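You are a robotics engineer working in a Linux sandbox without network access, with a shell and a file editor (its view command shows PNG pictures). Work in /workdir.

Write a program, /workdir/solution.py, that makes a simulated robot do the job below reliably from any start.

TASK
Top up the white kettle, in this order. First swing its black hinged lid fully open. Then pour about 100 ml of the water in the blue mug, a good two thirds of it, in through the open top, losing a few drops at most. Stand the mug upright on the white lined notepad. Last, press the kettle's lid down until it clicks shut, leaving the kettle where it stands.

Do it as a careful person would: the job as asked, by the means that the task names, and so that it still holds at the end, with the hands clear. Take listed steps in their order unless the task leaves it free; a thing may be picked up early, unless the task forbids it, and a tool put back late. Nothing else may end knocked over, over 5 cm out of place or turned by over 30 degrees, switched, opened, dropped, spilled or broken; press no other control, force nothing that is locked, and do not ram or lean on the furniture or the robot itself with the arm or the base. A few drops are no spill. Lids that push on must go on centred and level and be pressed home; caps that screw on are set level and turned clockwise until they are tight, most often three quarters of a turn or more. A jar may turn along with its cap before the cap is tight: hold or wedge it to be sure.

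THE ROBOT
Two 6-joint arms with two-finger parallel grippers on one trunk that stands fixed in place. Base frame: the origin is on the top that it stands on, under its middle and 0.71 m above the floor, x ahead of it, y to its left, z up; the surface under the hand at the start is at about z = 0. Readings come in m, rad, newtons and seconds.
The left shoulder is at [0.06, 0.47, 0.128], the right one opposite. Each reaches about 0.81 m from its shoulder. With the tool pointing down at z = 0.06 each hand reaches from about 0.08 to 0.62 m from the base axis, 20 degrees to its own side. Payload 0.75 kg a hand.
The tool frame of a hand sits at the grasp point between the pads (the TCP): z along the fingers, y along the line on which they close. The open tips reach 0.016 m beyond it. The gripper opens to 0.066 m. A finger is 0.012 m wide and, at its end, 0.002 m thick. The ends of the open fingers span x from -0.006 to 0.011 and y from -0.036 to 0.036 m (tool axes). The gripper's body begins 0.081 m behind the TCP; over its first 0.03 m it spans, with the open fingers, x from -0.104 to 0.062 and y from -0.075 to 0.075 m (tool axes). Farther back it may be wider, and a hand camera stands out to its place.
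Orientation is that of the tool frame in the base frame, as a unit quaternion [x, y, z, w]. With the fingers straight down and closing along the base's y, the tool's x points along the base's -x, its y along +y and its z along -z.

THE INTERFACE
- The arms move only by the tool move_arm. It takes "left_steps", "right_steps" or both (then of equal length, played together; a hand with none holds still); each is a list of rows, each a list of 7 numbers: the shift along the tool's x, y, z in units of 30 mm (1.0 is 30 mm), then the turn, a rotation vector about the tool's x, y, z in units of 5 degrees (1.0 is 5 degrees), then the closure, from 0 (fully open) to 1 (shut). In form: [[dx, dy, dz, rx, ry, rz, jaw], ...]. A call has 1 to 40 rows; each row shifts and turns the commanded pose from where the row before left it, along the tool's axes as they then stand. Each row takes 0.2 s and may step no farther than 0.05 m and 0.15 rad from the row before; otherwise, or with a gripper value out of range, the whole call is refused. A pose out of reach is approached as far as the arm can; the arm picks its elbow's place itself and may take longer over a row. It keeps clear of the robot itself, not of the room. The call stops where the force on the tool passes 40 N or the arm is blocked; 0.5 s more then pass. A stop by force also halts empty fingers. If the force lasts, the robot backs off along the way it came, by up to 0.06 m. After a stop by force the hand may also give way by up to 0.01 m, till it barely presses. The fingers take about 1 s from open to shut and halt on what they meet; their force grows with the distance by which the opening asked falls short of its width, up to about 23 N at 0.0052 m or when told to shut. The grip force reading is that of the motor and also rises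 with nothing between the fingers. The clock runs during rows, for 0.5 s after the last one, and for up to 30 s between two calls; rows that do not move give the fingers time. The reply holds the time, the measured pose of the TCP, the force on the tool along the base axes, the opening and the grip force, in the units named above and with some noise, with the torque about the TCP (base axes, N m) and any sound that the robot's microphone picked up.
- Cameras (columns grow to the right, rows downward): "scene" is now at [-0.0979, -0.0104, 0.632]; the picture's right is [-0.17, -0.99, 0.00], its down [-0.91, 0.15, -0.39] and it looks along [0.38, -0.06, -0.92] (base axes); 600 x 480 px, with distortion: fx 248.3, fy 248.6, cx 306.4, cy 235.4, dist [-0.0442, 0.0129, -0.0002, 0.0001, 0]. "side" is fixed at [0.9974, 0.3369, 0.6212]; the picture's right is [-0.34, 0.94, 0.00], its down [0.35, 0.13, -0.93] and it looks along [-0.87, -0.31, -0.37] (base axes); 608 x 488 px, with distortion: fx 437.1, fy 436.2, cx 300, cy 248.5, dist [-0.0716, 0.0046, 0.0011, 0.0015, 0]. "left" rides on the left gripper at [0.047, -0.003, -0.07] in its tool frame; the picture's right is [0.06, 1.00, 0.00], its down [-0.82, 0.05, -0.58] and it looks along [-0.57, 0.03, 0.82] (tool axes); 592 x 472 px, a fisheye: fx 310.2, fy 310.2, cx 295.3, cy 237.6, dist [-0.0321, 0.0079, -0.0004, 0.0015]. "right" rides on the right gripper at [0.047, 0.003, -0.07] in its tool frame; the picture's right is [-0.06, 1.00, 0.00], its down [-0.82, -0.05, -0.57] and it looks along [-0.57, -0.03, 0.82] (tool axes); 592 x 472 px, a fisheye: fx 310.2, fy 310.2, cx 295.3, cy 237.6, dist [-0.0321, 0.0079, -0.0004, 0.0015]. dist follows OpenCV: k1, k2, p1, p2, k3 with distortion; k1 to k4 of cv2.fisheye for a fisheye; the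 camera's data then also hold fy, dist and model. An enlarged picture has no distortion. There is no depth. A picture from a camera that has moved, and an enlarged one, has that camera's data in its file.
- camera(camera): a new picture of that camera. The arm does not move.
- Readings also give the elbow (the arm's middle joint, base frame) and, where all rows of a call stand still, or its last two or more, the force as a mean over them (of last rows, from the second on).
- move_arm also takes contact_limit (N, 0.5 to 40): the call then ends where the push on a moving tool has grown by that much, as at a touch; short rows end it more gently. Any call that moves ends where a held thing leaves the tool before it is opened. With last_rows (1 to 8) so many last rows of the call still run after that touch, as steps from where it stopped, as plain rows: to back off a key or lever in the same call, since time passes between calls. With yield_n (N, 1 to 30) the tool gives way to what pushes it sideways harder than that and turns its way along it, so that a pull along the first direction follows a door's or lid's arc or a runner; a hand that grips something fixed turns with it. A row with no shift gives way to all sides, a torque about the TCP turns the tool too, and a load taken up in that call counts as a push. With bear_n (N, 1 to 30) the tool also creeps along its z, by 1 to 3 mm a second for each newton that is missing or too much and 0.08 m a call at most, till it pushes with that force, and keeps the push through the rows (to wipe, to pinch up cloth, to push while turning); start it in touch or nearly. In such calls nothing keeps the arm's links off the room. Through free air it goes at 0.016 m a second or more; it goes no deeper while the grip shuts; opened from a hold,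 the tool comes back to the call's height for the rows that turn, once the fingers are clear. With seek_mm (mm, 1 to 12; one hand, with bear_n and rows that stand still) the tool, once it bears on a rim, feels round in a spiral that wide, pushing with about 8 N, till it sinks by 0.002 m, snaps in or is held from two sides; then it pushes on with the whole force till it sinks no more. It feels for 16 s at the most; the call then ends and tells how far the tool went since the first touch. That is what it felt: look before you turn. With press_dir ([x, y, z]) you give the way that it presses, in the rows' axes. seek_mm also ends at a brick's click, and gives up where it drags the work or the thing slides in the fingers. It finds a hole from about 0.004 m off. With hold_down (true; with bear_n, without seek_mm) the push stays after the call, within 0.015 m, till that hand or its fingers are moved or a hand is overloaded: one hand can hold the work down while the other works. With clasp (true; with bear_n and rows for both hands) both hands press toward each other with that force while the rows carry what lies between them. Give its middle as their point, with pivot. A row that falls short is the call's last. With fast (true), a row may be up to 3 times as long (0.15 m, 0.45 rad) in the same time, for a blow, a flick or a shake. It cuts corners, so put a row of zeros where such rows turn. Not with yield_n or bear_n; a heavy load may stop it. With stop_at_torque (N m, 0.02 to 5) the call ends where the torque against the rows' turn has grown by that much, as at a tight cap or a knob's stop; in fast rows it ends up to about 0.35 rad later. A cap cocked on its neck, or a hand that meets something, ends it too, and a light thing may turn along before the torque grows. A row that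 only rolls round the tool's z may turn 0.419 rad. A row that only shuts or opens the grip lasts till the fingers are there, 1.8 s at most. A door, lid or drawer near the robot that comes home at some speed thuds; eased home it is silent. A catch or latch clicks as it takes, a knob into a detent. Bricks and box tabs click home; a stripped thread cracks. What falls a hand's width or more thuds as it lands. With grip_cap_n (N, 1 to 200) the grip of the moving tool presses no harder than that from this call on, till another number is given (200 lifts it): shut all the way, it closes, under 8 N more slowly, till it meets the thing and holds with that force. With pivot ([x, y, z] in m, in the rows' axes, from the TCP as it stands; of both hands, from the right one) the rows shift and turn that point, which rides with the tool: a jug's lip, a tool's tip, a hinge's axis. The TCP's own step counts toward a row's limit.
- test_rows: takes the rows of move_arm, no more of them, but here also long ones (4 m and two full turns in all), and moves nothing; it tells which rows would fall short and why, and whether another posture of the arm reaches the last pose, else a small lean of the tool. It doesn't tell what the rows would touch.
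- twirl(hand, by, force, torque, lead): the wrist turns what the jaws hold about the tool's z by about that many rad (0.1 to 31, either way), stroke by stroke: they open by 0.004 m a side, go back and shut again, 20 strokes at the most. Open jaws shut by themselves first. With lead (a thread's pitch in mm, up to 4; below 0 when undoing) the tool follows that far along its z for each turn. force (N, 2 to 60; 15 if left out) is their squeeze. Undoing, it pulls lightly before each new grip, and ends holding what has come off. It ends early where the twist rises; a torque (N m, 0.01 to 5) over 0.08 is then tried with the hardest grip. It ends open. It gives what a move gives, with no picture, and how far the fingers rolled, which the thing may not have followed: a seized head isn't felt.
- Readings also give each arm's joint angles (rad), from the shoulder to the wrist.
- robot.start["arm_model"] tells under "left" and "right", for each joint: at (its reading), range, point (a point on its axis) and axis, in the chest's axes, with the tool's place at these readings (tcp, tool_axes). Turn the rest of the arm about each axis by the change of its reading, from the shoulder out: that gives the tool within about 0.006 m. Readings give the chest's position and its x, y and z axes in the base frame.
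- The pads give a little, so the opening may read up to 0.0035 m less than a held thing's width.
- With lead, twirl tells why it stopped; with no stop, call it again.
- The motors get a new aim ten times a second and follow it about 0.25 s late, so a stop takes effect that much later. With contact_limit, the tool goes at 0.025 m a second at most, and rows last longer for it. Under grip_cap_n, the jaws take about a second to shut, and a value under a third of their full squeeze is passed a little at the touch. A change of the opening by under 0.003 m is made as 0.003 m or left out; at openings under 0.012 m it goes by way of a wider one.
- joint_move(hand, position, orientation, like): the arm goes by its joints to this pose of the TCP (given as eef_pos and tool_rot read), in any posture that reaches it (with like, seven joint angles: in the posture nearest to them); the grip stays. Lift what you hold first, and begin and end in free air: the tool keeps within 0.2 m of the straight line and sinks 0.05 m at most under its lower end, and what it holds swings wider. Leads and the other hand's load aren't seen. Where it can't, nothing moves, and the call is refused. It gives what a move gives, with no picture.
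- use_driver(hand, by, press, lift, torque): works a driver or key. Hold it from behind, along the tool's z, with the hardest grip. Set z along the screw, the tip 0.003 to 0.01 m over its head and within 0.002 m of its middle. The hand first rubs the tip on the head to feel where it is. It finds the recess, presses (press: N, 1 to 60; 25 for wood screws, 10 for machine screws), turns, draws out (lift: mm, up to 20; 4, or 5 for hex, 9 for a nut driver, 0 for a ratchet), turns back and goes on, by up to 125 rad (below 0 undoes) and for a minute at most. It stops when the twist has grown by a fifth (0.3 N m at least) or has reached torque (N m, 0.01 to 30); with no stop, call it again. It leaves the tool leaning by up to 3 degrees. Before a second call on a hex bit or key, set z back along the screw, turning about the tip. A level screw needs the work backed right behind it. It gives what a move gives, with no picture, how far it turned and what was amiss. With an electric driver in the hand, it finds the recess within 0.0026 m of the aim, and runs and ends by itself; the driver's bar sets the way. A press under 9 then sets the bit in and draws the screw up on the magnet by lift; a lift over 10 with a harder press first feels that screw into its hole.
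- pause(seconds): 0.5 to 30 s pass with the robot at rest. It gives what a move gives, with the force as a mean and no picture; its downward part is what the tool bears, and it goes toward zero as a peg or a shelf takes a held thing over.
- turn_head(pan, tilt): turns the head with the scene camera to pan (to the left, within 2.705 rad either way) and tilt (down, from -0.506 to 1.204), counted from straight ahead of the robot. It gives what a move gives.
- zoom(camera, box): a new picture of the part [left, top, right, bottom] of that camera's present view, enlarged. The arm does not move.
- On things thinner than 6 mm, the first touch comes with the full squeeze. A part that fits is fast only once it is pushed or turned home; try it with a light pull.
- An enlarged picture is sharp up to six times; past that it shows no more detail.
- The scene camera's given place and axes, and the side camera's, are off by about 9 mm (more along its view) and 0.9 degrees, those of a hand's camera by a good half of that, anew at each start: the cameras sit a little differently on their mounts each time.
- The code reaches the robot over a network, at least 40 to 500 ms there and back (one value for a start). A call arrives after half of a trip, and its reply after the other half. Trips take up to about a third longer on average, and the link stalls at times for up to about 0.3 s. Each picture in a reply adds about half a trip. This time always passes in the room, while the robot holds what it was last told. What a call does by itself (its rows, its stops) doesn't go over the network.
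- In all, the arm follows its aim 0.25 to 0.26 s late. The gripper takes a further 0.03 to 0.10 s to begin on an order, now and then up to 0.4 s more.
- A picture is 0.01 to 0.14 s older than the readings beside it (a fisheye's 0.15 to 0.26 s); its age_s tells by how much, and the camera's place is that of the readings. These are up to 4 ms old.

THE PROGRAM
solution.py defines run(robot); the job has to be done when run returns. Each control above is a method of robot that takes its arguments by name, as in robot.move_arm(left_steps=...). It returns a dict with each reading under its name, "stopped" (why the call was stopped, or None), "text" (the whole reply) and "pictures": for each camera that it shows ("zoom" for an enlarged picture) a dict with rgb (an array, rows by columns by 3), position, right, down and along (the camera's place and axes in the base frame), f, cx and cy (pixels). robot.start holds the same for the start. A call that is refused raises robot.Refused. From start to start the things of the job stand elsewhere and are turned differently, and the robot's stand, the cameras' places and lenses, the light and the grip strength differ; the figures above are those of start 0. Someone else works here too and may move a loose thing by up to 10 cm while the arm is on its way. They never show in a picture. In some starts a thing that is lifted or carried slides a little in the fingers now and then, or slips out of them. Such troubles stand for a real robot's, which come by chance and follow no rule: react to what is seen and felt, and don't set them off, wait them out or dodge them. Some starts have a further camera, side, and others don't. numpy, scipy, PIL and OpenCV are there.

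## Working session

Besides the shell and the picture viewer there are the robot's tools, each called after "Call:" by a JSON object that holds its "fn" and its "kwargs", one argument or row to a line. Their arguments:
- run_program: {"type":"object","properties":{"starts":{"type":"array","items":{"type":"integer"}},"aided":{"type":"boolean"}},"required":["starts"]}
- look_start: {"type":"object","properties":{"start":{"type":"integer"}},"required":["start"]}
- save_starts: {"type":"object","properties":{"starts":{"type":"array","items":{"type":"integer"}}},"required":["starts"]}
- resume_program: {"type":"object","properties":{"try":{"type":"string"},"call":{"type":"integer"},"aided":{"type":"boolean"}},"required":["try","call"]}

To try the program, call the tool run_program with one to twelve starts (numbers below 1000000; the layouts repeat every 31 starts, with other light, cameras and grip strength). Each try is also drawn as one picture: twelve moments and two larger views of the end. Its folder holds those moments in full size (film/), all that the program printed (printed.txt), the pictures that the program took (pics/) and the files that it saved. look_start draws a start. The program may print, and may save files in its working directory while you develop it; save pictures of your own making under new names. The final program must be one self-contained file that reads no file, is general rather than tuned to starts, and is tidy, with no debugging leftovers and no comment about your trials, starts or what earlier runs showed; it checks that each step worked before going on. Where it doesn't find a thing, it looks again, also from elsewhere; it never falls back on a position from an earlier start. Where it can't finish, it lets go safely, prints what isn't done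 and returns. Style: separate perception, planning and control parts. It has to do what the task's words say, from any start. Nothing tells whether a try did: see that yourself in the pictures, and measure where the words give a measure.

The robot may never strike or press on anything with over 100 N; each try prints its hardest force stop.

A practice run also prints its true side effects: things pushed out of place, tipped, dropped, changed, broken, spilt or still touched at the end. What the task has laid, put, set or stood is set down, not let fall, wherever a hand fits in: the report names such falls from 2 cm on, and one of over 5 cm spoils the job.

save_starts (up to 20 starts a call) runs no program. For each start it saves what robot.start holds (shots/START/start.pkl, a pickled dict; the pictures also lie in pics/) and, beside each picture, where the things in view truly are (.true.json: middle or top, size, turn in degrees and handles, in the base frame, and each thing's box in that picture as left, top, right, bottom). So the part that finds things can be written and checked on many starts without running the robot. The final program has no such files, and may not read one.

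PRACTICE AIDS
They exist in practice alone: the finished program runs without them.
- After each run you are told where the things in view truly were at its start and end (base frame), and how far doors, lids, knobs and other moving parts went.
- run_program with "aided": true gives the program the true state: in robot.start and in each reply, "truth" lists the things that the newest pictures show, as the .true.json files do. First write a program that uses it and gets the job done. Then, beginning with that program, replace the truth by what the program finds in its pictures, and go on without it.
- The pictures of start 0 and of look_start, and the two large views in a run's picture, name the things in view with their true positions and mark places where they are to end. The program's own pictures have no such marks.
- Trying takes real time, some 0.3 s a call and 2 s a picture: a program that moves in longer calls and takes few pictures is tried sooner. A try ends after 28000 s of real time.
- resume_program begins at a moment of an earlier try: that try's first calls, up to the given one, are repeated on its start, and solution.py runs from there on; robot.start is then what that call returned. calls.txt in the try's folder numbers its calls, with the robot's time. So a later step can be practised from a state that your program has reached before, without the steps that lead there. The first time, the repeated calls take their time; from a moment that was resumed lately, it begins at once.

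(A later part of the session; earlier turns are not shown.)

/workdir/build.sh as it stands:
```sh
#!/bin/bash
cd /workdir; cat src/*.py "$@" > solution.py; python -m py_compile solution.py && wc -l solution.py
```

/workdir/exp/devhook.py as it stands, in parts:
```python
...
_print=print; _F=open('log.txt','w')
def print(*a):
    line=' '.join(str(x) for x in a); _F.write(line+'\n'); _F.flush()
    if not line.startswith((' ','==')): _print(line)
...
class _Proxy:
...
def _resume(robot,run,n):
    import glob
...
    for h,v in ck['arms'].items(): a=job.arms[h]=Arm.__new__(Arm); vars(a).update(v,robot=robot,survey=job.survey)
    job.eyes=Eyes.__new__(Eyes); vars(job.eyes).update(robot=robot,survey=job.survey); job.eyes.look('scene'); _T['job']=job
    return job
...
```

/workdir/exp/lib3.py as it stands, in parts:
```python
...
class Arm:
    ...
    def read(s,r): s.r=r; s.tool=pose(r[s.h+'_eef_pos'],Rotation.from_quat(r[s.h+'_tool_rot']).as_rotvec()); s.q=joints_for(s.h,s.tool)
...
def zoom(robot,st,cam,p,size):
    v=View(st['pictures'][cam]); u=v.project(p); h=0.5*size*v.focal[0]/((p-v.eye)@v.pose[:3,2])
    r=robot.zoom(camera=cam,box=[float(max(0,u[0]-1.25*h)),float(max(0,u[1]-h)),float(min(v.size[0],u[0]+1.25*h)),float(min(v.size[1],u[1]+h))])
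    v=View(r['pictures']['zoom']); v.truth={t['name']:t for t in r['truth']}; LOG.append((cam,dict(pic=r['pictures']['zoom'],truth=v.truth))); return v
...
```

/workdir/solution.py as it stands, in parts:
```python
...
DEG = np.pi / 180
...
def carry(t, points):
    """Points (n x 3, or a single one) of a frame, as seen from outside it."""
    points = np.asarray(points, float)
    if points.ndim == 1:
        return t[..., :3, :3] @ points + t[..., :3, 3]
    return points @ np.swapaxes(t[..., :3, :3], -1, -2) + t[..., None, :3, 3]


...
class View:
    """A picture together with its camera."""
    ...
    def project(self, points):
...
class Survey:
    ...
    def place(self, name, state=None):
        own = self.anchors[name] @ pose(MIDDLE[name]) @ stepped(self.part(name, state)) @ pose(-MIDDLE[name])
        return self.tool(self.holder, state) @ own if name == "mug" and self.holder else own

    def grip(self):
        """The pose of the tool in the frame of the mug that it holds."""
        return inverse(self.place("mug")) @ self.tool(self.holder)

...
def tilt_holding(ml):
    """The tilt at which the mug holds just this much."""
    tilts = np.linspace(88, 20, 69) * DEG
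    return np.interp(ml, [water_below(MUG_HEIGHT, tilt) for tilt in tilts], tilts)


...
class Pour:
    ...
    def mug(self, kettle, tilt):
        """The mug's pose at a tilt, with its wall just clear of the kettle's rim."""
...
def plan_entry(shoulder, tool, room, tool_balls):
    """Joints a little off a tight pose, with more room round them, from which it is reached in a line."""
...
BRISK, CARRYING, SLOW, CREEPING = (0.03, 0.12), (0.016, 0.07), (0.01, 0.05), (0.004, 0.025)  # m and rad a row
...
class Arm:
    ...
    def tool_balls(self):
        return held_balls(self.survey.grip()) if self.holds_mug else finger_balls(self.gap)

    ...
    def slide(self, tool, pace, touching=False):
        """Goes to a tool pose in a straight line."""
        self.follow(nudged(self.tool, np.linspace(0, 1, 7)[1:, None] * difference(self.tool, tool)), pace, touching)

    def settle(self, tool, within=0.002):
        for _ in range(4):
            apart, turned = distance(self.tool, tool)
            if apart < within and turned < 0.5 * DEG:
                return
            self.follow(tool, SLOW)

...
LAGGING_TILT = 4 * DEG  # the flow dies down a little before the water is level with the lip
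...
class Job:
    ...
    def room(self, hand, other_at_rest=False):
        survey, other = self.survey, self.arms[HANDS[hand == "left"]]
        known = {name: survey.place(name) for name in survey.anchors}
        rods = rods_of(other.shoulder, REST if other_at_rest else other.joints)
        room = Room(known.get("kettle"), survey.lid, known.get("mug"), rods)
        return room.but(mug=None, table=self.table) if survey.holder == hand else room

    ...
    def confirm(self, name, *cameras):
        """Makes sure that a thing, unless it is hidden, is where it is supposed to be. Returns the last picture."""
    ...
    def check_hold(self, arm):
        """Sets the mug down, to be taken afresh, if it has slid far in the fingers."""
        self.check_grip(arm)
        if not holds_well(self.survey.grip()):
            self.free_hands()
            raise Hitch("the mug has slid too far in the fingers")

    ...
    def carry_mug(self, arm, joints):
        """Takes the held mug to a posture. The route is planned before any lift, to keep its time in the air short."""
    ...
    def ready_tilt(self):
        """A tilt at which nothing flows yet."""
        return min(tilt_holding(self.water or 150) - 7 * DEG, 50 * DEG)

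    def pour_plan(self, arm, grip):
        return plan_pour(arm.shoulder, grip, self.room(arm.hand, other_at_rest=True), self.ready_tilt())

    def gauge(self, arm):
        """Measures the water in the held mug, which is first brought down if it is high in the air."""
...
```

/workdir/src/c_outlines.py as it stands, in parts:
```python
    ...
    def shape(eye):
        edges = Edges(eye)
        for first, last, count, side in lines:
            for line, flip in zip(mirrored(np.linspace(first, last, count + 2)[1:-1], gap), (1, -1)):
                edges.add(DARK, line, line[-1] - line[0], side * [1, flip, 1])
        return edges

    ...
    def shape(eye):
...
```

View /workdir/view/t.png

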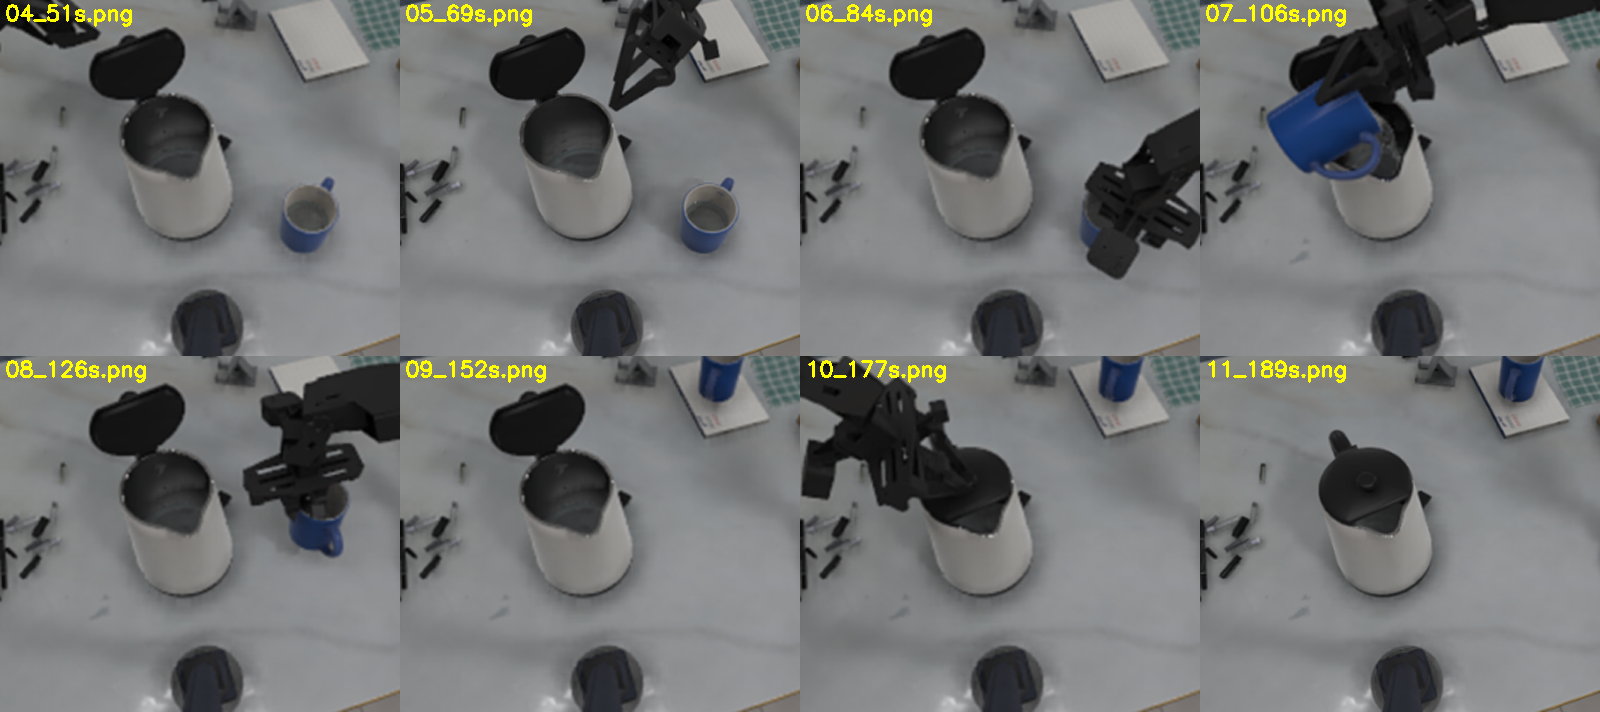

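```bash
cd /workdir && python - <<'E'
import glob,cv2,numpy as np
fs=[f'runs/025_start105/pics/{n}.png' for n in ('053_right','056_right','059_zoom','060_right','065_right','074_right')]
ims=[cv2.putText(cv2.resize(cv2.imread(f),(592,472),interpolation=cv2.INTER_CUBIC),f.split('/')[-1],(5,20),0,0.7,(0,255,255),2) for f in fs]
cv2.imwrite('view/t.png',np.vstack([np.hstack(ims[:3]),np.hstack(ims[3:])]))
E
```

```text
(no output)
```

View /workdir/view/t.png

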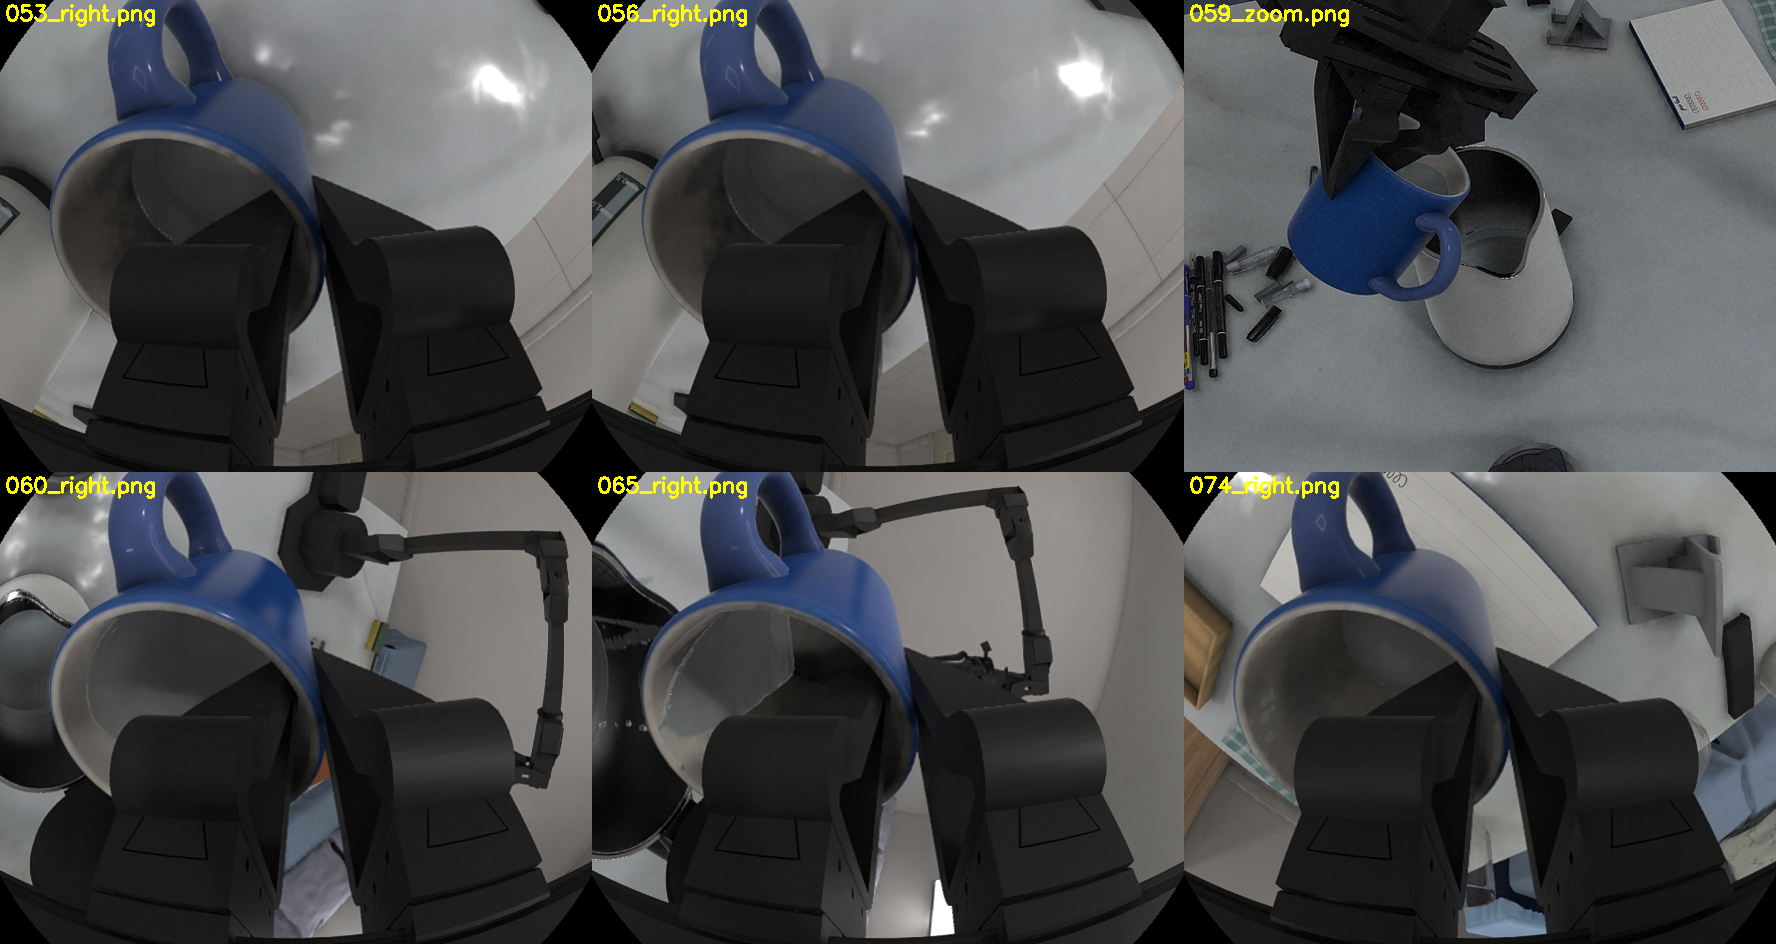

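```bash
cd /workdir && cat > exp/drops.py <<'E'
"""before/after difference of the scene camera's film, for drops on the table"""
import glob,cv2,numpy as np,sys
runs=[r for pat in sys.argv[1:] for r in sorted(glob.glob('runs/'+pat+'*'))]
ims=[]
for r in runs:
    fs=sorted(glob.glob(r+'/film/*.png'))
    b=cv2.imread(fs[-1]).astype(np.float32)
    cands=[cv2.imread(f).astype(np.float32) for f in fs[1:4]]
    a=min(cands,key=lambda a:np.abs(a-b).mean())
    d=cv2.GaussianBlur((b-a*np.median(b)/np.median(a)).mean(2),(0,0),0.7)
    im=np.clip(128+10*d,0,255).astype(np.uint8)[70:290,130:430]
    im=cv2.cvtColor(im,cv2.COLOR_GRAY2BGR); cv2.putText(im,r[5:],(3,14),0,0.5,(0,255,255),1); ims.append(im)
n=6
while len(ims)%n: ims.append(ims[0]*0)
cv2.imwrite('view/t.png',np.vstack([np.hstack(ims[i:i+n]) for i in range(0,len(ims),n)]))
E
python exp/drops.py 025 023 022
```

```text
(no output)
```

View /workdir/view/t.png

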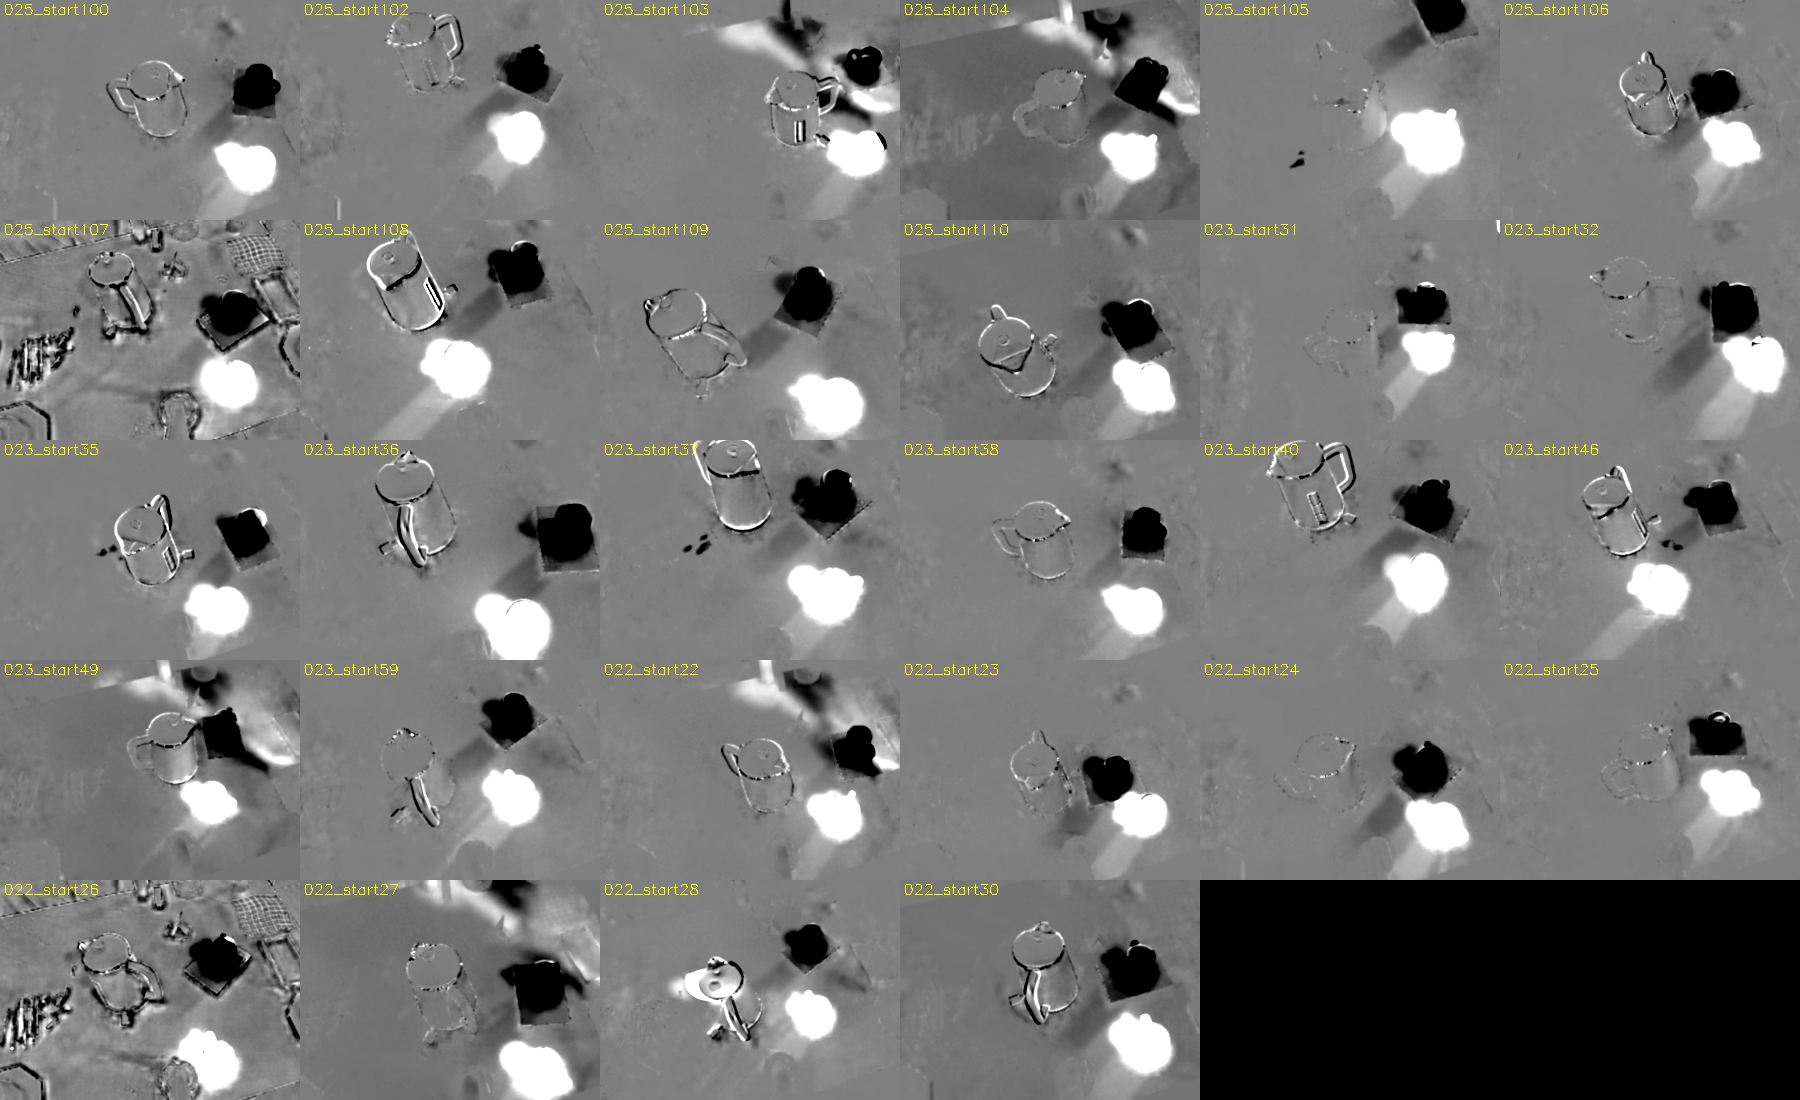

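```bash
cd /workdir && ls exp old; cat exp/devhook.py; ls runs | awk -F_ '{print $1}' | uniq -c | tr '\n' ' '; grep -il "dribb\|teapot\|drip" -r exp old src* | head
```

```text
exp:
an1.py
an2.py
an3.py
devhook.py
drops.py
e1.py
e2.py
e3.py
e4.py
e5.py
e6.py
g1.py
g2.py
g3.py
g4.py
g5.py
inject.py
kfit.py
kfit2.py
kviews.pkl
lib.py
lib2.py
lib3.py
mfit.py
off_rand.py
offline.py
r1.py
shapes0.py
t_clut.py
t_far.py
t_find.py
t_fric.py
t_fric2.py
t_gauge.py
t_handle.py
t_held.py
t_lag.py
t_level0.py
t_lid.py
t_lid2.py
t_lid3.py
t_moved.py
t_names.py
t_plan.py
t_puddle.py
t_slip.py
t_survey.py
t_tab.py
v1.py
vis.py

old:
src0


# ---------------- development hook ----------------
import time as _time, pickle as _pickle
_print=print; _F=open('log.txt','w')
def print(*a):
    line=' '.join(str(x) for x in a); _F.write(line+'\n'); _F.flush()
    if not line.startswith((' ','==')): _print(line)
_LOG=[]; _T={}; _CLOCK=[0]; np.set_printoptions(suppress=True,linewidth=200)
def _fmt(d): return np.round(np.r_[d[:3]*1000,np.degrees(d[3:])],1)
class _Proxy:
    def __init__(s,r): s._r=r; s.start=r.start; s.Refused=r.Refused; s.n=0
    def __getattr__(s,k):
        def f(**kw):
            r=getattr(s._r,k)(**kw); s.n+=1; _CLOCK[0]=r.get('clock',_CLOCK[0]); _T['n']=s.n
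            if r.get('pictures'): _T['truth']={t['name']:t for t in r.get('truth') or []}; _T['pic']=list(r['pictures'].values())[0]
            if 'left_contact_force' in r: _T['force']={h:r[h+'_contact_force'] for h in HANDS}
            for l in r['text'].splitlines():
                if l.startswith('heard') or 'short' in l or 'stopped' in l: print('     !',s.n,l[:200])
            return r
        return f
def _wrap(cls,name,post):
    f=getattr(cls,name)
    def g(s,*a,**k):
        out=f(s,*a,**k); post(s,out,*a,**k); return out
    setattr(cls,name,g)
def _obs(S,ok,view,name):
    f=_T['fit']; T=_T.get('truth',{}); o=''; P=S.place(name)
    t=T.get({'pad':'scribble pad'}.get(name,name))
    if t:
        o=f"err {np.round((carry(P,{'mug':[0.019,0,0.0475],'kettle':[0.028,0,0.098],'pad':[0,0,0.005]}[name])-t['centre'])*1000,1)} tilt {tilt_of(P)/DEG:.1f}/{t['tilt']}"
        if name=='kettle' and 'kettle lid' in T: o+=f" yaw {wrap(bearing(P[:3,0])-t['yaw']*DEG)/DEG:.1f} lid {T['kettle lid']['now']} at {t['centre'][:2]} {t['yaw']}"
    if name=='mug' and S.holder: g=S.grip(); o+=f" grip r{radius_of(g[:3,3])*1000:.1f} z{g[2,3]*1000:.1f} lean{(np.pi-tilt_of(g))/DEG:.1f}"
    print(f"  {_T.get('n',0)} t{_CLOCK[0]:.0f} {view.name} {name} {'ok' if ok else 'NO'} {f.share:.2f} n{f.count} h{f.handle_share if f.handle_share is None else round(f.handle_share,2)} {o}")
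    _LOG.append(dict(n=_T.get('n',0),cam=view.name,name=name,ok=ok,pose=view.pose,place=P,fit=f.pose,lid=S.lid,hidden=np.packbits(view.hidden>0),pic={k:v for k,v in _T.get('pic',{}).items()},truth=T,holder=S.holder,gap=dict(S.gap)))
_wrap(Survey,'observe',_obs)
_wrap(Survey,'fit',lambda S,out,*a:_T.update(fit=out[0]))
def _mv(A,out,way,pace,touching=False):
    d=difference(tool_at(A.shoulder,np.reshape(way,(-1,6))[-1]),A.tool)
    if VERBOSE or np.linalg.norm(d[:3])>0.008: print(f"    {_T['n']} mv {A.hand[0]} {pace[0]} {'T' if touching else ''} {_fmt(d)}")
_wrap(Arm,'move',_mv)
_MOVES=[]; _CK={}
def _mk_send(f):
    def g(A,rows,**o):
        aims=[A.aim]
        for r in rows[::-1]: aims.append(aims[-1]@inverse(pose(r[:3]*0.03,r[3:6]*5*DEG)))
        before=A.survey.read[A.hand].copy(); ok=False
        try: f(A,rows,**o); ok=True
        finally: _MOVES.append(dict(n=_T['n'],hand=A.hand,aims=joints_for(SHOULDER[A.hand],np.array(aims[::-1])),before=before,after=A.survey.read[A.hand].copy(),ok=ok,mug=A.holds_mug,gap=A.survey.gap[A.hand],touch=_T.get('touch',False),water=_T['job'].water,grip=A.survey.grip() if A.holds_mug else None,force=_T.get('force',{}).get(A.hand)))
    return g
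Arm.send=_mk_send(Arm.send)
def _mk_move(f):
    def g(A,way,pace,touching=False):
        _T['touch']=touching; return f(A,way,pace,touching)
    return g
Arm.move=_mk_move(Arm.move)
def _checkpoint(job,name):
    _CK[_T.get('n',0)]=copy.deepcopy(dict(name=name,survey={k:v for k,v in vars(job.survey).items() if k!='last'},arms={h:{k:v for k,v in vars(a).items() if k not in('robot','survey')} for h,a in job.arms.items()},job={k:v for k,v in vars(job).items() if k not in('survey','eyes','arms','table')},table=vars(job.table)))
def _resume(robot,run,n):
    import glob
    ck=_pickle.load(open(glob.glob(f'/workdir/runs/{run}/ck.pkl')[0],'rb'))[n]; robot.n=n; _T['n']=n
    job=Job.__new__(Job); vars(job).update(ck['job']); job.survey=Survey.__new__(Survey); vars(job.survey).update(ck['survey']); job.arms={}; job.table=Table(); vars(job.table).update(ck['table'])
    for h,v in ck['arms'].items(): a=job.arms[h]=Arm.__new__(Arm); vars(a).update(v,robot=robot,survey=job.survey)
    job.eyes=Eyes.__new__(Eyes); vars(job.eyes).update(robot=robot,survey=job.survey); job.eyes.look('scene'); _T['job']=job
    return job
_wrap(Arm,'set_fingers',lambda A,out,*a,**k:print('    fingers',A.hand,a,out))
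for _n in ('water_seen','lid_angle_seen'):
    def _mk(f,n):
        def g(*a):
            o=f(*a); print('   ',n,o if n[0]=='w' or o is None else o/DEG); return o
        return g
    globals()[_n]=_mk(globals()[_n],_n)
def _announce(name):
    f=getattr(Job,name)
    def g(s,*a,**k):
        extra=''; _T['job']=s; _checkpoint(s,name)
        if name=='swing_lid': extra=str({k:round(v/DEG) for k,v in vars(a[1]).items()})
        if name=='tip': p=a[1]; extra=f'lip {wrap(p.lip)/DEG:.0f} askew {wrap(p.lip-bearing(s.survey.grip()[:3,3])-np.pi)/DEG:.0f} way {p.way/DEG:.0f} {p.short} {p.aside} to {a[2]/DEG:.1f}'
        print(f"== {name} @{_T.get('n',0)} {a[0].hand if a and isinstance(a[0],Arm) else ''} {extra} cpu {_time.process_time():.0f}"); o=f(s,*a,**k)
        if name=='tip': print('   reached',round(s.tipped_to/DEG,2),'holds',round(water_below(MUG_HEIGHT,s.tipped_to),1))
        return o
    g.__name__=name; setattr(Job,name,g)
for _n in 'take_stock open_lid pour_water stand_mug shut_lid take_mug pass_mug set_down tip swing_lid let_go carry_mug gauge free_hands'.split(): _announce(_n)
_run=run
VERBOSE=True
def run(robot):
    try: _run(_Proxy(robot))
    finally:
        print('clock',_CLOCK[0],'cpu',_time.process_time()); _pickle.dump(_LOG,open('log.pkl','wb')); _pickle.dump(_MOVES,open('moves.pkl','wb')); _pickle.dump(_CK,open('ck.pkl','wb'))
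      1 003       1 004       1 005       1 006       1 007       1 008       1 009       1 010       1 011       1 012       2 013       1 014       1 015       1 016       6 017       1 018       6 019      10 020       5 021       8 022      10 023       7 024      10 025 
```

```bash
cd /workdir && python exp/drops.py 021 020 019 018 017 016 && python -c "
import cv2; print(cv2.imread('/workdir/view/t.png').shape)"
```

```text
(1100, 1800, 3)
```

View /workdir/view/t.png

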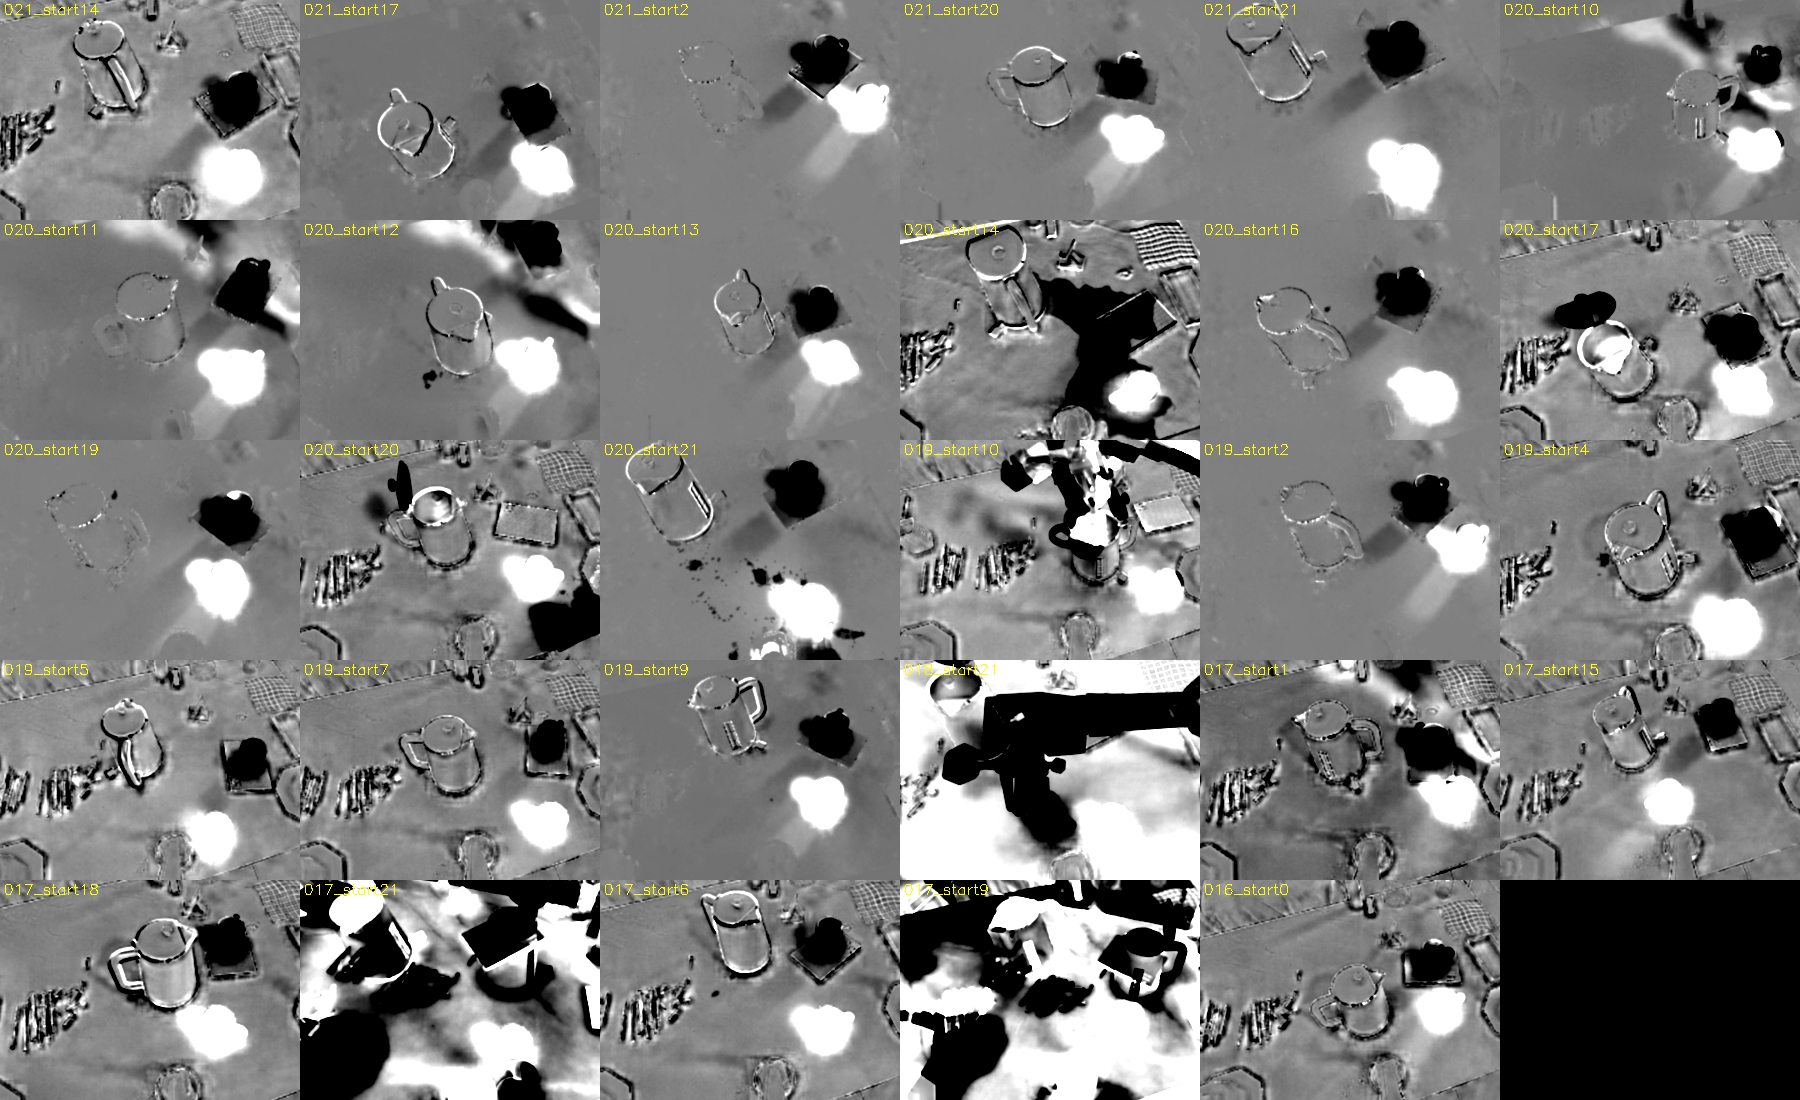

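```bash
cd /workdir && for r in runs/02[123]_start*; do echo "$r $(grep -h '== tip' $r/log.txt | sed 's/ cpu.*//' | tr '\n' ' ') $(grep -h 'reached' $r/log.txt | tr '\n' ' ') $(grep -h water_seen $r/log.txt | awk '{printf "%.0f ",$2}')"; done; for r in 35 37 46; do echo $r; awk '/== tip/{f=1} f{print} /reached/{exit}' runs/023_start$r/log.txt; done
```

```text
runs/021_start14 == tip @68 left lip -152 askew -30 way 270 0.0 0.02 to 78.7     reached 79.22 holds 20.9  137 31 
runs/021_start17 == tip @44 right lip 143 askew -75 way 270 -0.01 0.02 to 77.9     reached 78.27 holds 24.0  140 39 
runs/021_start2 == tip @66 left lip 96 askew 15 way 280 -0.01 0.02 to 78.2     reached 79.01 holds 21.5  139 36 
runs/021_start20 == tip @43 right lip -179 askew 60 way 100 0.0 0.02 to 79.2     reached 79.51 holds 19.9  135 33 
runs/021_start21 == tip @67 left lip -124 askew 0 way 90 -0.01 0.02 to 77.4     reached 77.31 holds 27.3  142 48 
runs/022_start22 == tip @44 right lip 82 askew 0 way 270 -0.01 0.02 to 78.3     reached 78.35 holds 23.7  139 41 
runs/022_start23 == tip @40 right lip 134 askew 15 way 280 -0.01 0.02 to 78.8     reached 79.19 holds 21.0  137 34 
runs/022_start24 == tip @43 right lip -178 askew 60 way 100 0.0 0.02 to 79.1     reached 78.69 holds 22.6  136 35 
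runs/022_start25 == tip @43 right lip -81 askew 0 way 90 -0.01 0.02 to 79.0     reached 79.32 holds 20.5  136 32 
runs/022_start26 == tip @66 left lip 114 askew 15 way 280 -0.01 0.02 to 78.9     reached 79.52 holds 19.9  136 34 
runs/022_start27 == tip @40 right lip -107 askew 30 way 90 0.0 0.02 to 78.0     reached 78.35 holds 23.7  140 36 
runs/022_start28 == tip @67 left lip 69 askew -30 way 270 0.0 0.02 to 79.2     reached 79.54 holds 19.8  135 34 
runs/022_start30 == tip @44 right lip -87 askew 30 way 100 0.0 0.02 to 78.5     reached 78.7 holds 22.6  138 33 
runs/023_start31 == tip @43 right lip -122 askew -0 way 90 -0.01 0.02 to 78.9     reached 78.67 holds 22.7  136 37 
runs/023_start32 == tip @68 left lip 76 askew 15 way 270 0.0 0.012 to 79.0     reached 79.21 holds 20.9  136 37 
runs/023_start35 == tip @42 right lip 65 askew -30 way 270 0.0 0.02 to 79.0     reached 79.03 holds 21.5  136 35 
runs/023_start36 == tip @45 right lip 171 askew 90 way 90 -0.01 0.02 to 78.7     reached 79.01 holds 21.6  137 36 
runs/023_start37 == tip @43 right lip -175 askew -90 way 260 -0.01 0.02 to 78.4     reached 78.58 holds 23.0  138 34 
runs/023_start38 == tip @43 right lip -93 askew 45 way 100 0.0 0.02 to 79.1     reached 79.19 holds 21.0  136 35 
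runs/023_start40 == tip @66 left lip -176 askew -75 way 260 -0.01 0.02 to 78.7     reached 79.09 holds 21.3  137 33 
runs/023_start46 == tip @47 left lip -81 askew 0 way 90 -0.01 0.02 to 79.2     reached 79.15 holds 21.1  135 37 
runs/023_start49 == tip @44 right lip 165 askew 45 way 90 0.0 0.02 to 78.9     reached 78.66 holds 22.7  136 36 
runs/023_start59 == tip @68 left lip 69 askew -30 way 270 0.0 0.02 to 79.2     reached 79.58 holds 19.7  135 35 
35
== tip @42 right lip 65 askew -30 way 270 0.0 0.02 to 79.0 cpu 27
== carry_mug @42 right  cpu 27
    43 mv r 0.01  [ 0.   0.2 -2.2  0.1 -0.  -0. ]
  44 t97 right mug ok 0.98 n64 h1.0 err [ 6.8 -2.9 -0. ] tilt 0.3/0 grip r35.6 z67.6 lean0.6
    46 mv r 0.016  [-1.3  0.9 -2.  -0.1  0.4 -0.2]
  47 t108 scene kettle ok 0.76 n100 h0.88 err [ 6.1 -3.9  0. ] tilt 0.0/0 yaw -0.7 lid 81.9 at [0.253, -0.002] -35.0
    lid_angle_seen None
  48 t108 right mug ok 0.98 n64 h1.0 err [10.3 -6.  -0.7] tilt 48.2/49 grip r35.6 z67.5 lean0.6
    49 mv r 0.004  [ 1.9 -0.1 -0.2  0.  -0.1 -0.4]
    50 mv r 0.02  [ 0.7 -0.2  1.9  0.2  0.2 -0.1]
  52 t120 right mug ok 1.00 n65 h1.0 err [ 8.6 -6.4 -0.9] tilt 79.0/79 grip r35.6 z67.3 lean0.8
    53 mv r 0.01  [-0.   0.9 -0.   0.2  0.   0.1]
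    55 mv r 0.01  [ 1.7 -0.5 -1.5 -0.4 -0.2 -0. ]
    56 mv r 0.01  [-0.2  1.  -0.8  0.1 -0.1  0. ]
   reached 79.03 holds 21.5
37
== tip @43 right lip -175 askew -90 way 260 -0.01 0.02 to 78.4 cpu 25
== carry_mug @43 right  cpu 25
    44 mv r 0.01  [ 0.4  0.9 -1.1  0.  -0.1  0.4]
  45 t84 right mug ok 0.98 n103 h1.0 err [-3.5 -3.5 -0.5] tilt 0.6/1 grip r35.6 z67.6 lean0.4
    47 mv r 0.016  [ 1.8  0.2  0.2 -0.2  0.5 -0.2]
  48 t98 scene kettle ok 0.91 n75 h1.0 err [-5.7  0.6  0. ] tilt 0.0/0 yaw 0.4 lid 82.0 at [0.444, -0.003] 39.0
    lid_angle_seen 82.0
  49 t98 right mug ok 0.95 n98 h1.0 err [-5.4  4.2  0.4] tilt 48.0/48 grip r35.6 z67.2 lean0.4
    50 mv r 0.004  [-0.3 -0.6 -0.1 -0.   0.2 -0.4]
    51 mv r 0.02  [0.9 0.3 2.1 0.  0.3 0. ]
  53 t108 right mug ok 0.90 n93 h1.0 err [-4.3  0.9  0.7] tilt 78.6/79 grip r35.6 z66.9 lean0.5
    54 mv r 0.01  [ 1.3 -2.5  0.5  0.2 -0.  -0.5]
    56 mv r 0.01  [ 0.4  0.5 -0.3 -0.  -0.1  0.1]
    57 mv r 0.01  [-0.8  0.1 -0.5 -0.4  0.3 -0.3]
   reached 78.58 holds 23.0
46
== tip @47 left lip -81 askew 0 way 90 -0.01 0.02 to 79.2 cpu 28
== carry_mug @47 left  cpu 28
    48 mv l 0.01  [ 0.2 -0.7 -1.  -0.1 -0.1  0. ]
  49 t94 left mug ok 0.91 n85 h1.0 err [-0.8 -0.  -0.3] tilt 0.2/0 grip r35.8 z70.6 lean0.8
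    50 mv l 0.016  [-0.6  0.9 -0.8  0.2  0.4 -0.2]
  51 t101 scene kettle ok 0.93 n66 h1.0 err [-4.3 -0.4  0. ] tilt 0.0/0 yaw -0.9 lid 82.0 at [0.405, 0.071] -18.0
    lid_angle_seen 82.0
  52 t101 left mug ok 0.93 n85 h1.0 err [-1.7 -0.4 -2. ] tilt 48.1/48 grip r35.9 z70.4 lean0.8
    53 mv l 0.004  [ 0.8 -0.9 -0.2  0.  -0.1  0.3]
    54 mv l 0.02  [ 0.9  0.4 -1.2  0.1 -0.   0.2]
  56 t112 left mug ok 0.96 n86 h1.0 err [-2.5 -0.2 -2.4] tilt 79.2/79 grip r35.8 z70.2 lean0.8
    57 mv l 0.01  [ 1.3  0.4  2.  -0.3 -0.   0.2]
    59 mv l 0.01  [-1.2 -0.1  0.9  0.  -0.3 -0.3]
    60 mv l 0.01  [ 0.   1.1  0.3 -0.2  0.  -0. ]
   reached 79.15 holds 21.1
```

```bash
cd /workdir && cp solution.py final_025.py && cat > exp/pourx.py <<'E'

def run(robot):
    robot=_Proxy(robot); job=_resume(robot,RUN,CALL); S=job.survey; arm=job.arms[S.holder]
    score,pour=job.pour_plan(arm,S.grip()); last=tilt_holding(job.water-100)+LAGGING_TILT; ready=job.ready_tilt()
    tool=lambda t: pour.mug(S.place('kettle'),t)@S.grip()
    job.carry_mug(arm, plan_entry(arm.shoulder, tool(ready), job.room(arm.hand), arm.tool_balls()))
    job.confirm('kettle','scene',arm.hand); job.check_hold(arm); back=arm.tool
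    arm.slide(tool(ready),CREEPING); arm.settle(tool(ready),within=0.003)
    def snap(tag):
        foot=pour.mug(S.place('kettle'),60*DEG)[:3,3]*(X+Y); L=job.eyes.lens; L.pose=L.camera(S.state); c=L.project(foot)
        im=robot.zoom(camera='scene',box=[c[0]-50,c[1]-50,c[0]+50,c[1]+50])['pictures']['zoom']['rgb']
        cv2.imwrite(f'x_{tag}.png',im[...,::-1])
        if SIDE:
            p=robot.start['pictures'].get('side') or robot.camera(camera='side')['pictures']['side']; c=View(p).project(carry(S.place('kettle'),0.2*Z))
            cv2.imwrite(f's_{tag}.png',robot.zoom(camera='side',box=[c[0]-90,c[1]-80,c[0]+90,c[1]+100])['pictures']['zoom']['rgb'][...,::-1])
    snap('0ready')
    EXPERIMENT
    arm.slide(back,SLOW); snap('9end')
    _print('water',job.water,'->',job.gauge(arm),'onset',tilt_holding(job.water)/DEG,'ready',ready/DEG); snap('9final')
E
cat > px.sh <<'E'
#!/bin/bash
# px.sh RUN CALL SIDE 'experiment code'
cd /workdir; python - "$@" <<'P'
import sys
run,call,side,code=sys.argv[1:5]
s=open('exp/pourx.py').read().replace('    EXPERIMENT','\n'.join('    '+l for l in code.strip().split('\n')))
open('/tmp/px.py','w').write(f'RUN={run!r}; CALL={call}; SIDE={side}\n'+s)
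P
./build.sh exp/devhook.py /tmp/px.py
E
chmod +x px.sh; ls runs/023_start37/pics | head -8; ./px.sh 023_start37 43 False '
arm.follow(tool(np.linspace(ready,last,12)[1:]),POURING); snap("1tipped")
arm.send(np.zeros((10,6))); snap("2dwelt")
arm.follow(tool(np.linspace(last,ready,8)[1:]),SLOW); arm.send(np.zeros((4,6))); snap("3back")'
```

```text
000_left.json
000_left.png
000_right.json
000_right.png
000_scene.json
000_scene.png
000_side.json
000_side.png
2054 solution.py
```

Call:
{"fn": "resume_program", "kwargs": {
  "try": "023_start37",
  "call": 43
}}

```text
start 37: the program ran to its end; ended at 122 s after 21 calls; force stops 0; side effects: mug is still touched; mug does not stay where it was left; picture: runs/026_start37/film.png
truly, at the start (base frame, m): kettle lid middle [0.422, -0.02, 0.199], turned to -0.0 degrees (shut 0.0, open 82.0); mug middle [0.086, -0.187, 0.048], turned -89.0 degrees; kettle middle [0.444, -0.003, 0.098], turned 39.0 degrees; scribble pad middle [0.351, -0.276, 0.005], turned 116.0 degrees; thick black marker middle [0.332, 0.503, 0.008], turned -97.0 degrees; long double marker cap middle [0.302, 0.483, 0.006], turned 81.0 degrees; broad pen nib middle [0.276, 0.466, 0.004], turned to 0.0 degrees (shut 0.0, open 2.0); grey twin-tip pen middle [0.337, 0.456, 0.004], turned -100.0 degrees; peach gel pen middle [0.346, 0.465, 0.005], turned -99.0 degrees; black sign pen middle [0.357, 0.439, 0.005], turned -99.0 degrees; black double marker middle [0.367, 0.472, 0.005], turned -99.0 degrees; black brush pen middle [0.373, 0.484, 0.005], turned -98.0 degrees; olive gel pen middle [0.333, 0.529, 0.004], turned -94.0 degrees; wooden pen tray middle [0.285, -0.55, 0.012], turned 0.0 degrees; frosted gel pen middle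 [0.3, 0.381, 0.004], turned -97.0 degrees; grey rollerball pen middle [0.334, 0.565, 0.005], turned -92.0 degrees
truly, at the end (base frame, m): kettle lid middle [0.461, 0.011, 0.256], turned to 81.9 degrees (shut 0.0, open 82.0); mug middle [0.194, -0.017, 0.088], turned 138.0 degrees; kettle middle [0.444, -0.003, 0.098], turned 39.0 degrees; scribble pad middle [0.351, -0.276, 0.005], turned 116.0 degrees; right table drawer middle [0.092, -0.24, -0.098], slid to 0.0 (shut 0.0, open 0.28); rollerball cap middle [0.304, 0.208, 0.005], turned 12.0 degrees; long double marker cap middle [0.302, 0.483, 0.006], turned 81.0 degrees; thick black marker middle [0.332, 0.503, 0.008], turned -97.0 degrees; brush pen cap middle [0.271, 0.236, 0.005], turned -137.0 degrees; frosted gel pen cap middle [0.369, 0.187, 0.004], turned -102.0 degrees; broad pen nib middle [0.276, 0.466, 0.004], turned to 0.0 degrees (shut 0.0, open 2.0); grey twin-tip pen middle [0.337, 0.456, 0.004], turned -100.0 degrees; peach gel pen middle [0.346, 0.465, 0.005], turned -99.0 degrees; clipped twin-tip pen cap middle [0.313, 0.222, 0.005], turned -158.0 degrees; black sign pen middle [0.357, 0.439, 0.005], turned -99.0 degrees; black double marker middle [0.367, 0.472, 0.005], turned -99.0 degrees
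truly, parts that move: kettle lid turns from 0 (shut) to 82 (open) degrees: -0 at the start, -0 to 82 on the way, 81.9 at the end; broad pen nib turns from 0 (shut) to 2 (open) degrees: 0 at the start, 0 to 0 on the way, 0 at the end; kettle switch turns from 0 (shut) to 14 (open) degrees: -0 at the start, -0 to -0 on the way, 0 at the end; right table drawer slides from 0 (shut) to 280 (open) mm: 0 at the start, 0 to 0 on the way, 0 at the end
water 138.4291925975263 -> 35.83877751837284 onset 54.74032287197218 ready 47.740322871972175
```

```bash
cd /workdir && cat > exp/xs.py <<'E'
import glob,cv2,numpy as np,sys
rows=[]
for r in sys.argv[1:]:
    for pre in 'xs':
        fs=sorted(glob.glob(f'runs/{r}*/{pre}_*.png'))
        if fs: rows.append(np.hstack([cv2.putText(cv2.resize(cv2.imread(f),(300,300),interpolation=cv2.INTER_AREA),r+' '+f.split('/')[-1][2:-4],(3,14),0,0.5,(0,255,255),1) for f in fs]))
w=max(r.shape[1] for r in rows); cv2.imwrite('view/t.png',np.vstack([np.pad(r,((0,0),(0,w-r.shape[1]),(0,0))) for r in rows]))
E
python exp/xs.py 026
```

```text
(no output)
```

View /workdir/view/t.png

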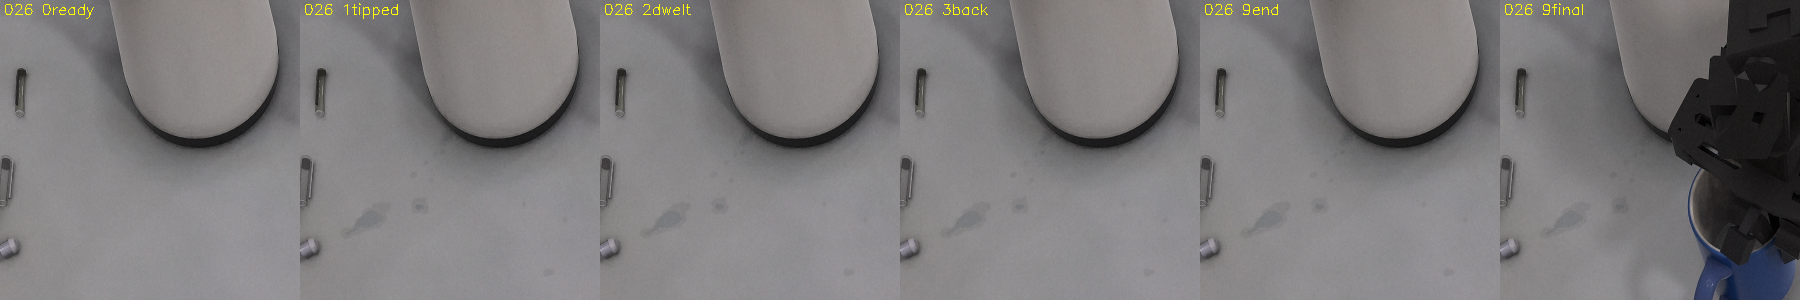

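```bash
cd /workdir && ./px.sh 023_start37 43 True '
arm.follow(tool(np.linspace(ready,last,12)[1:]),(0.04,5*DEG)); snap("1tipped")
arm.send(np.zeros((10,6))); snap("2dwelt")
arm.follow(tool(np.linspace(last,ready,8)[1:]),SLOW); arm.send(np.zeros((4,6))); snap("3back")'
```

```text
2054 solution.py
```

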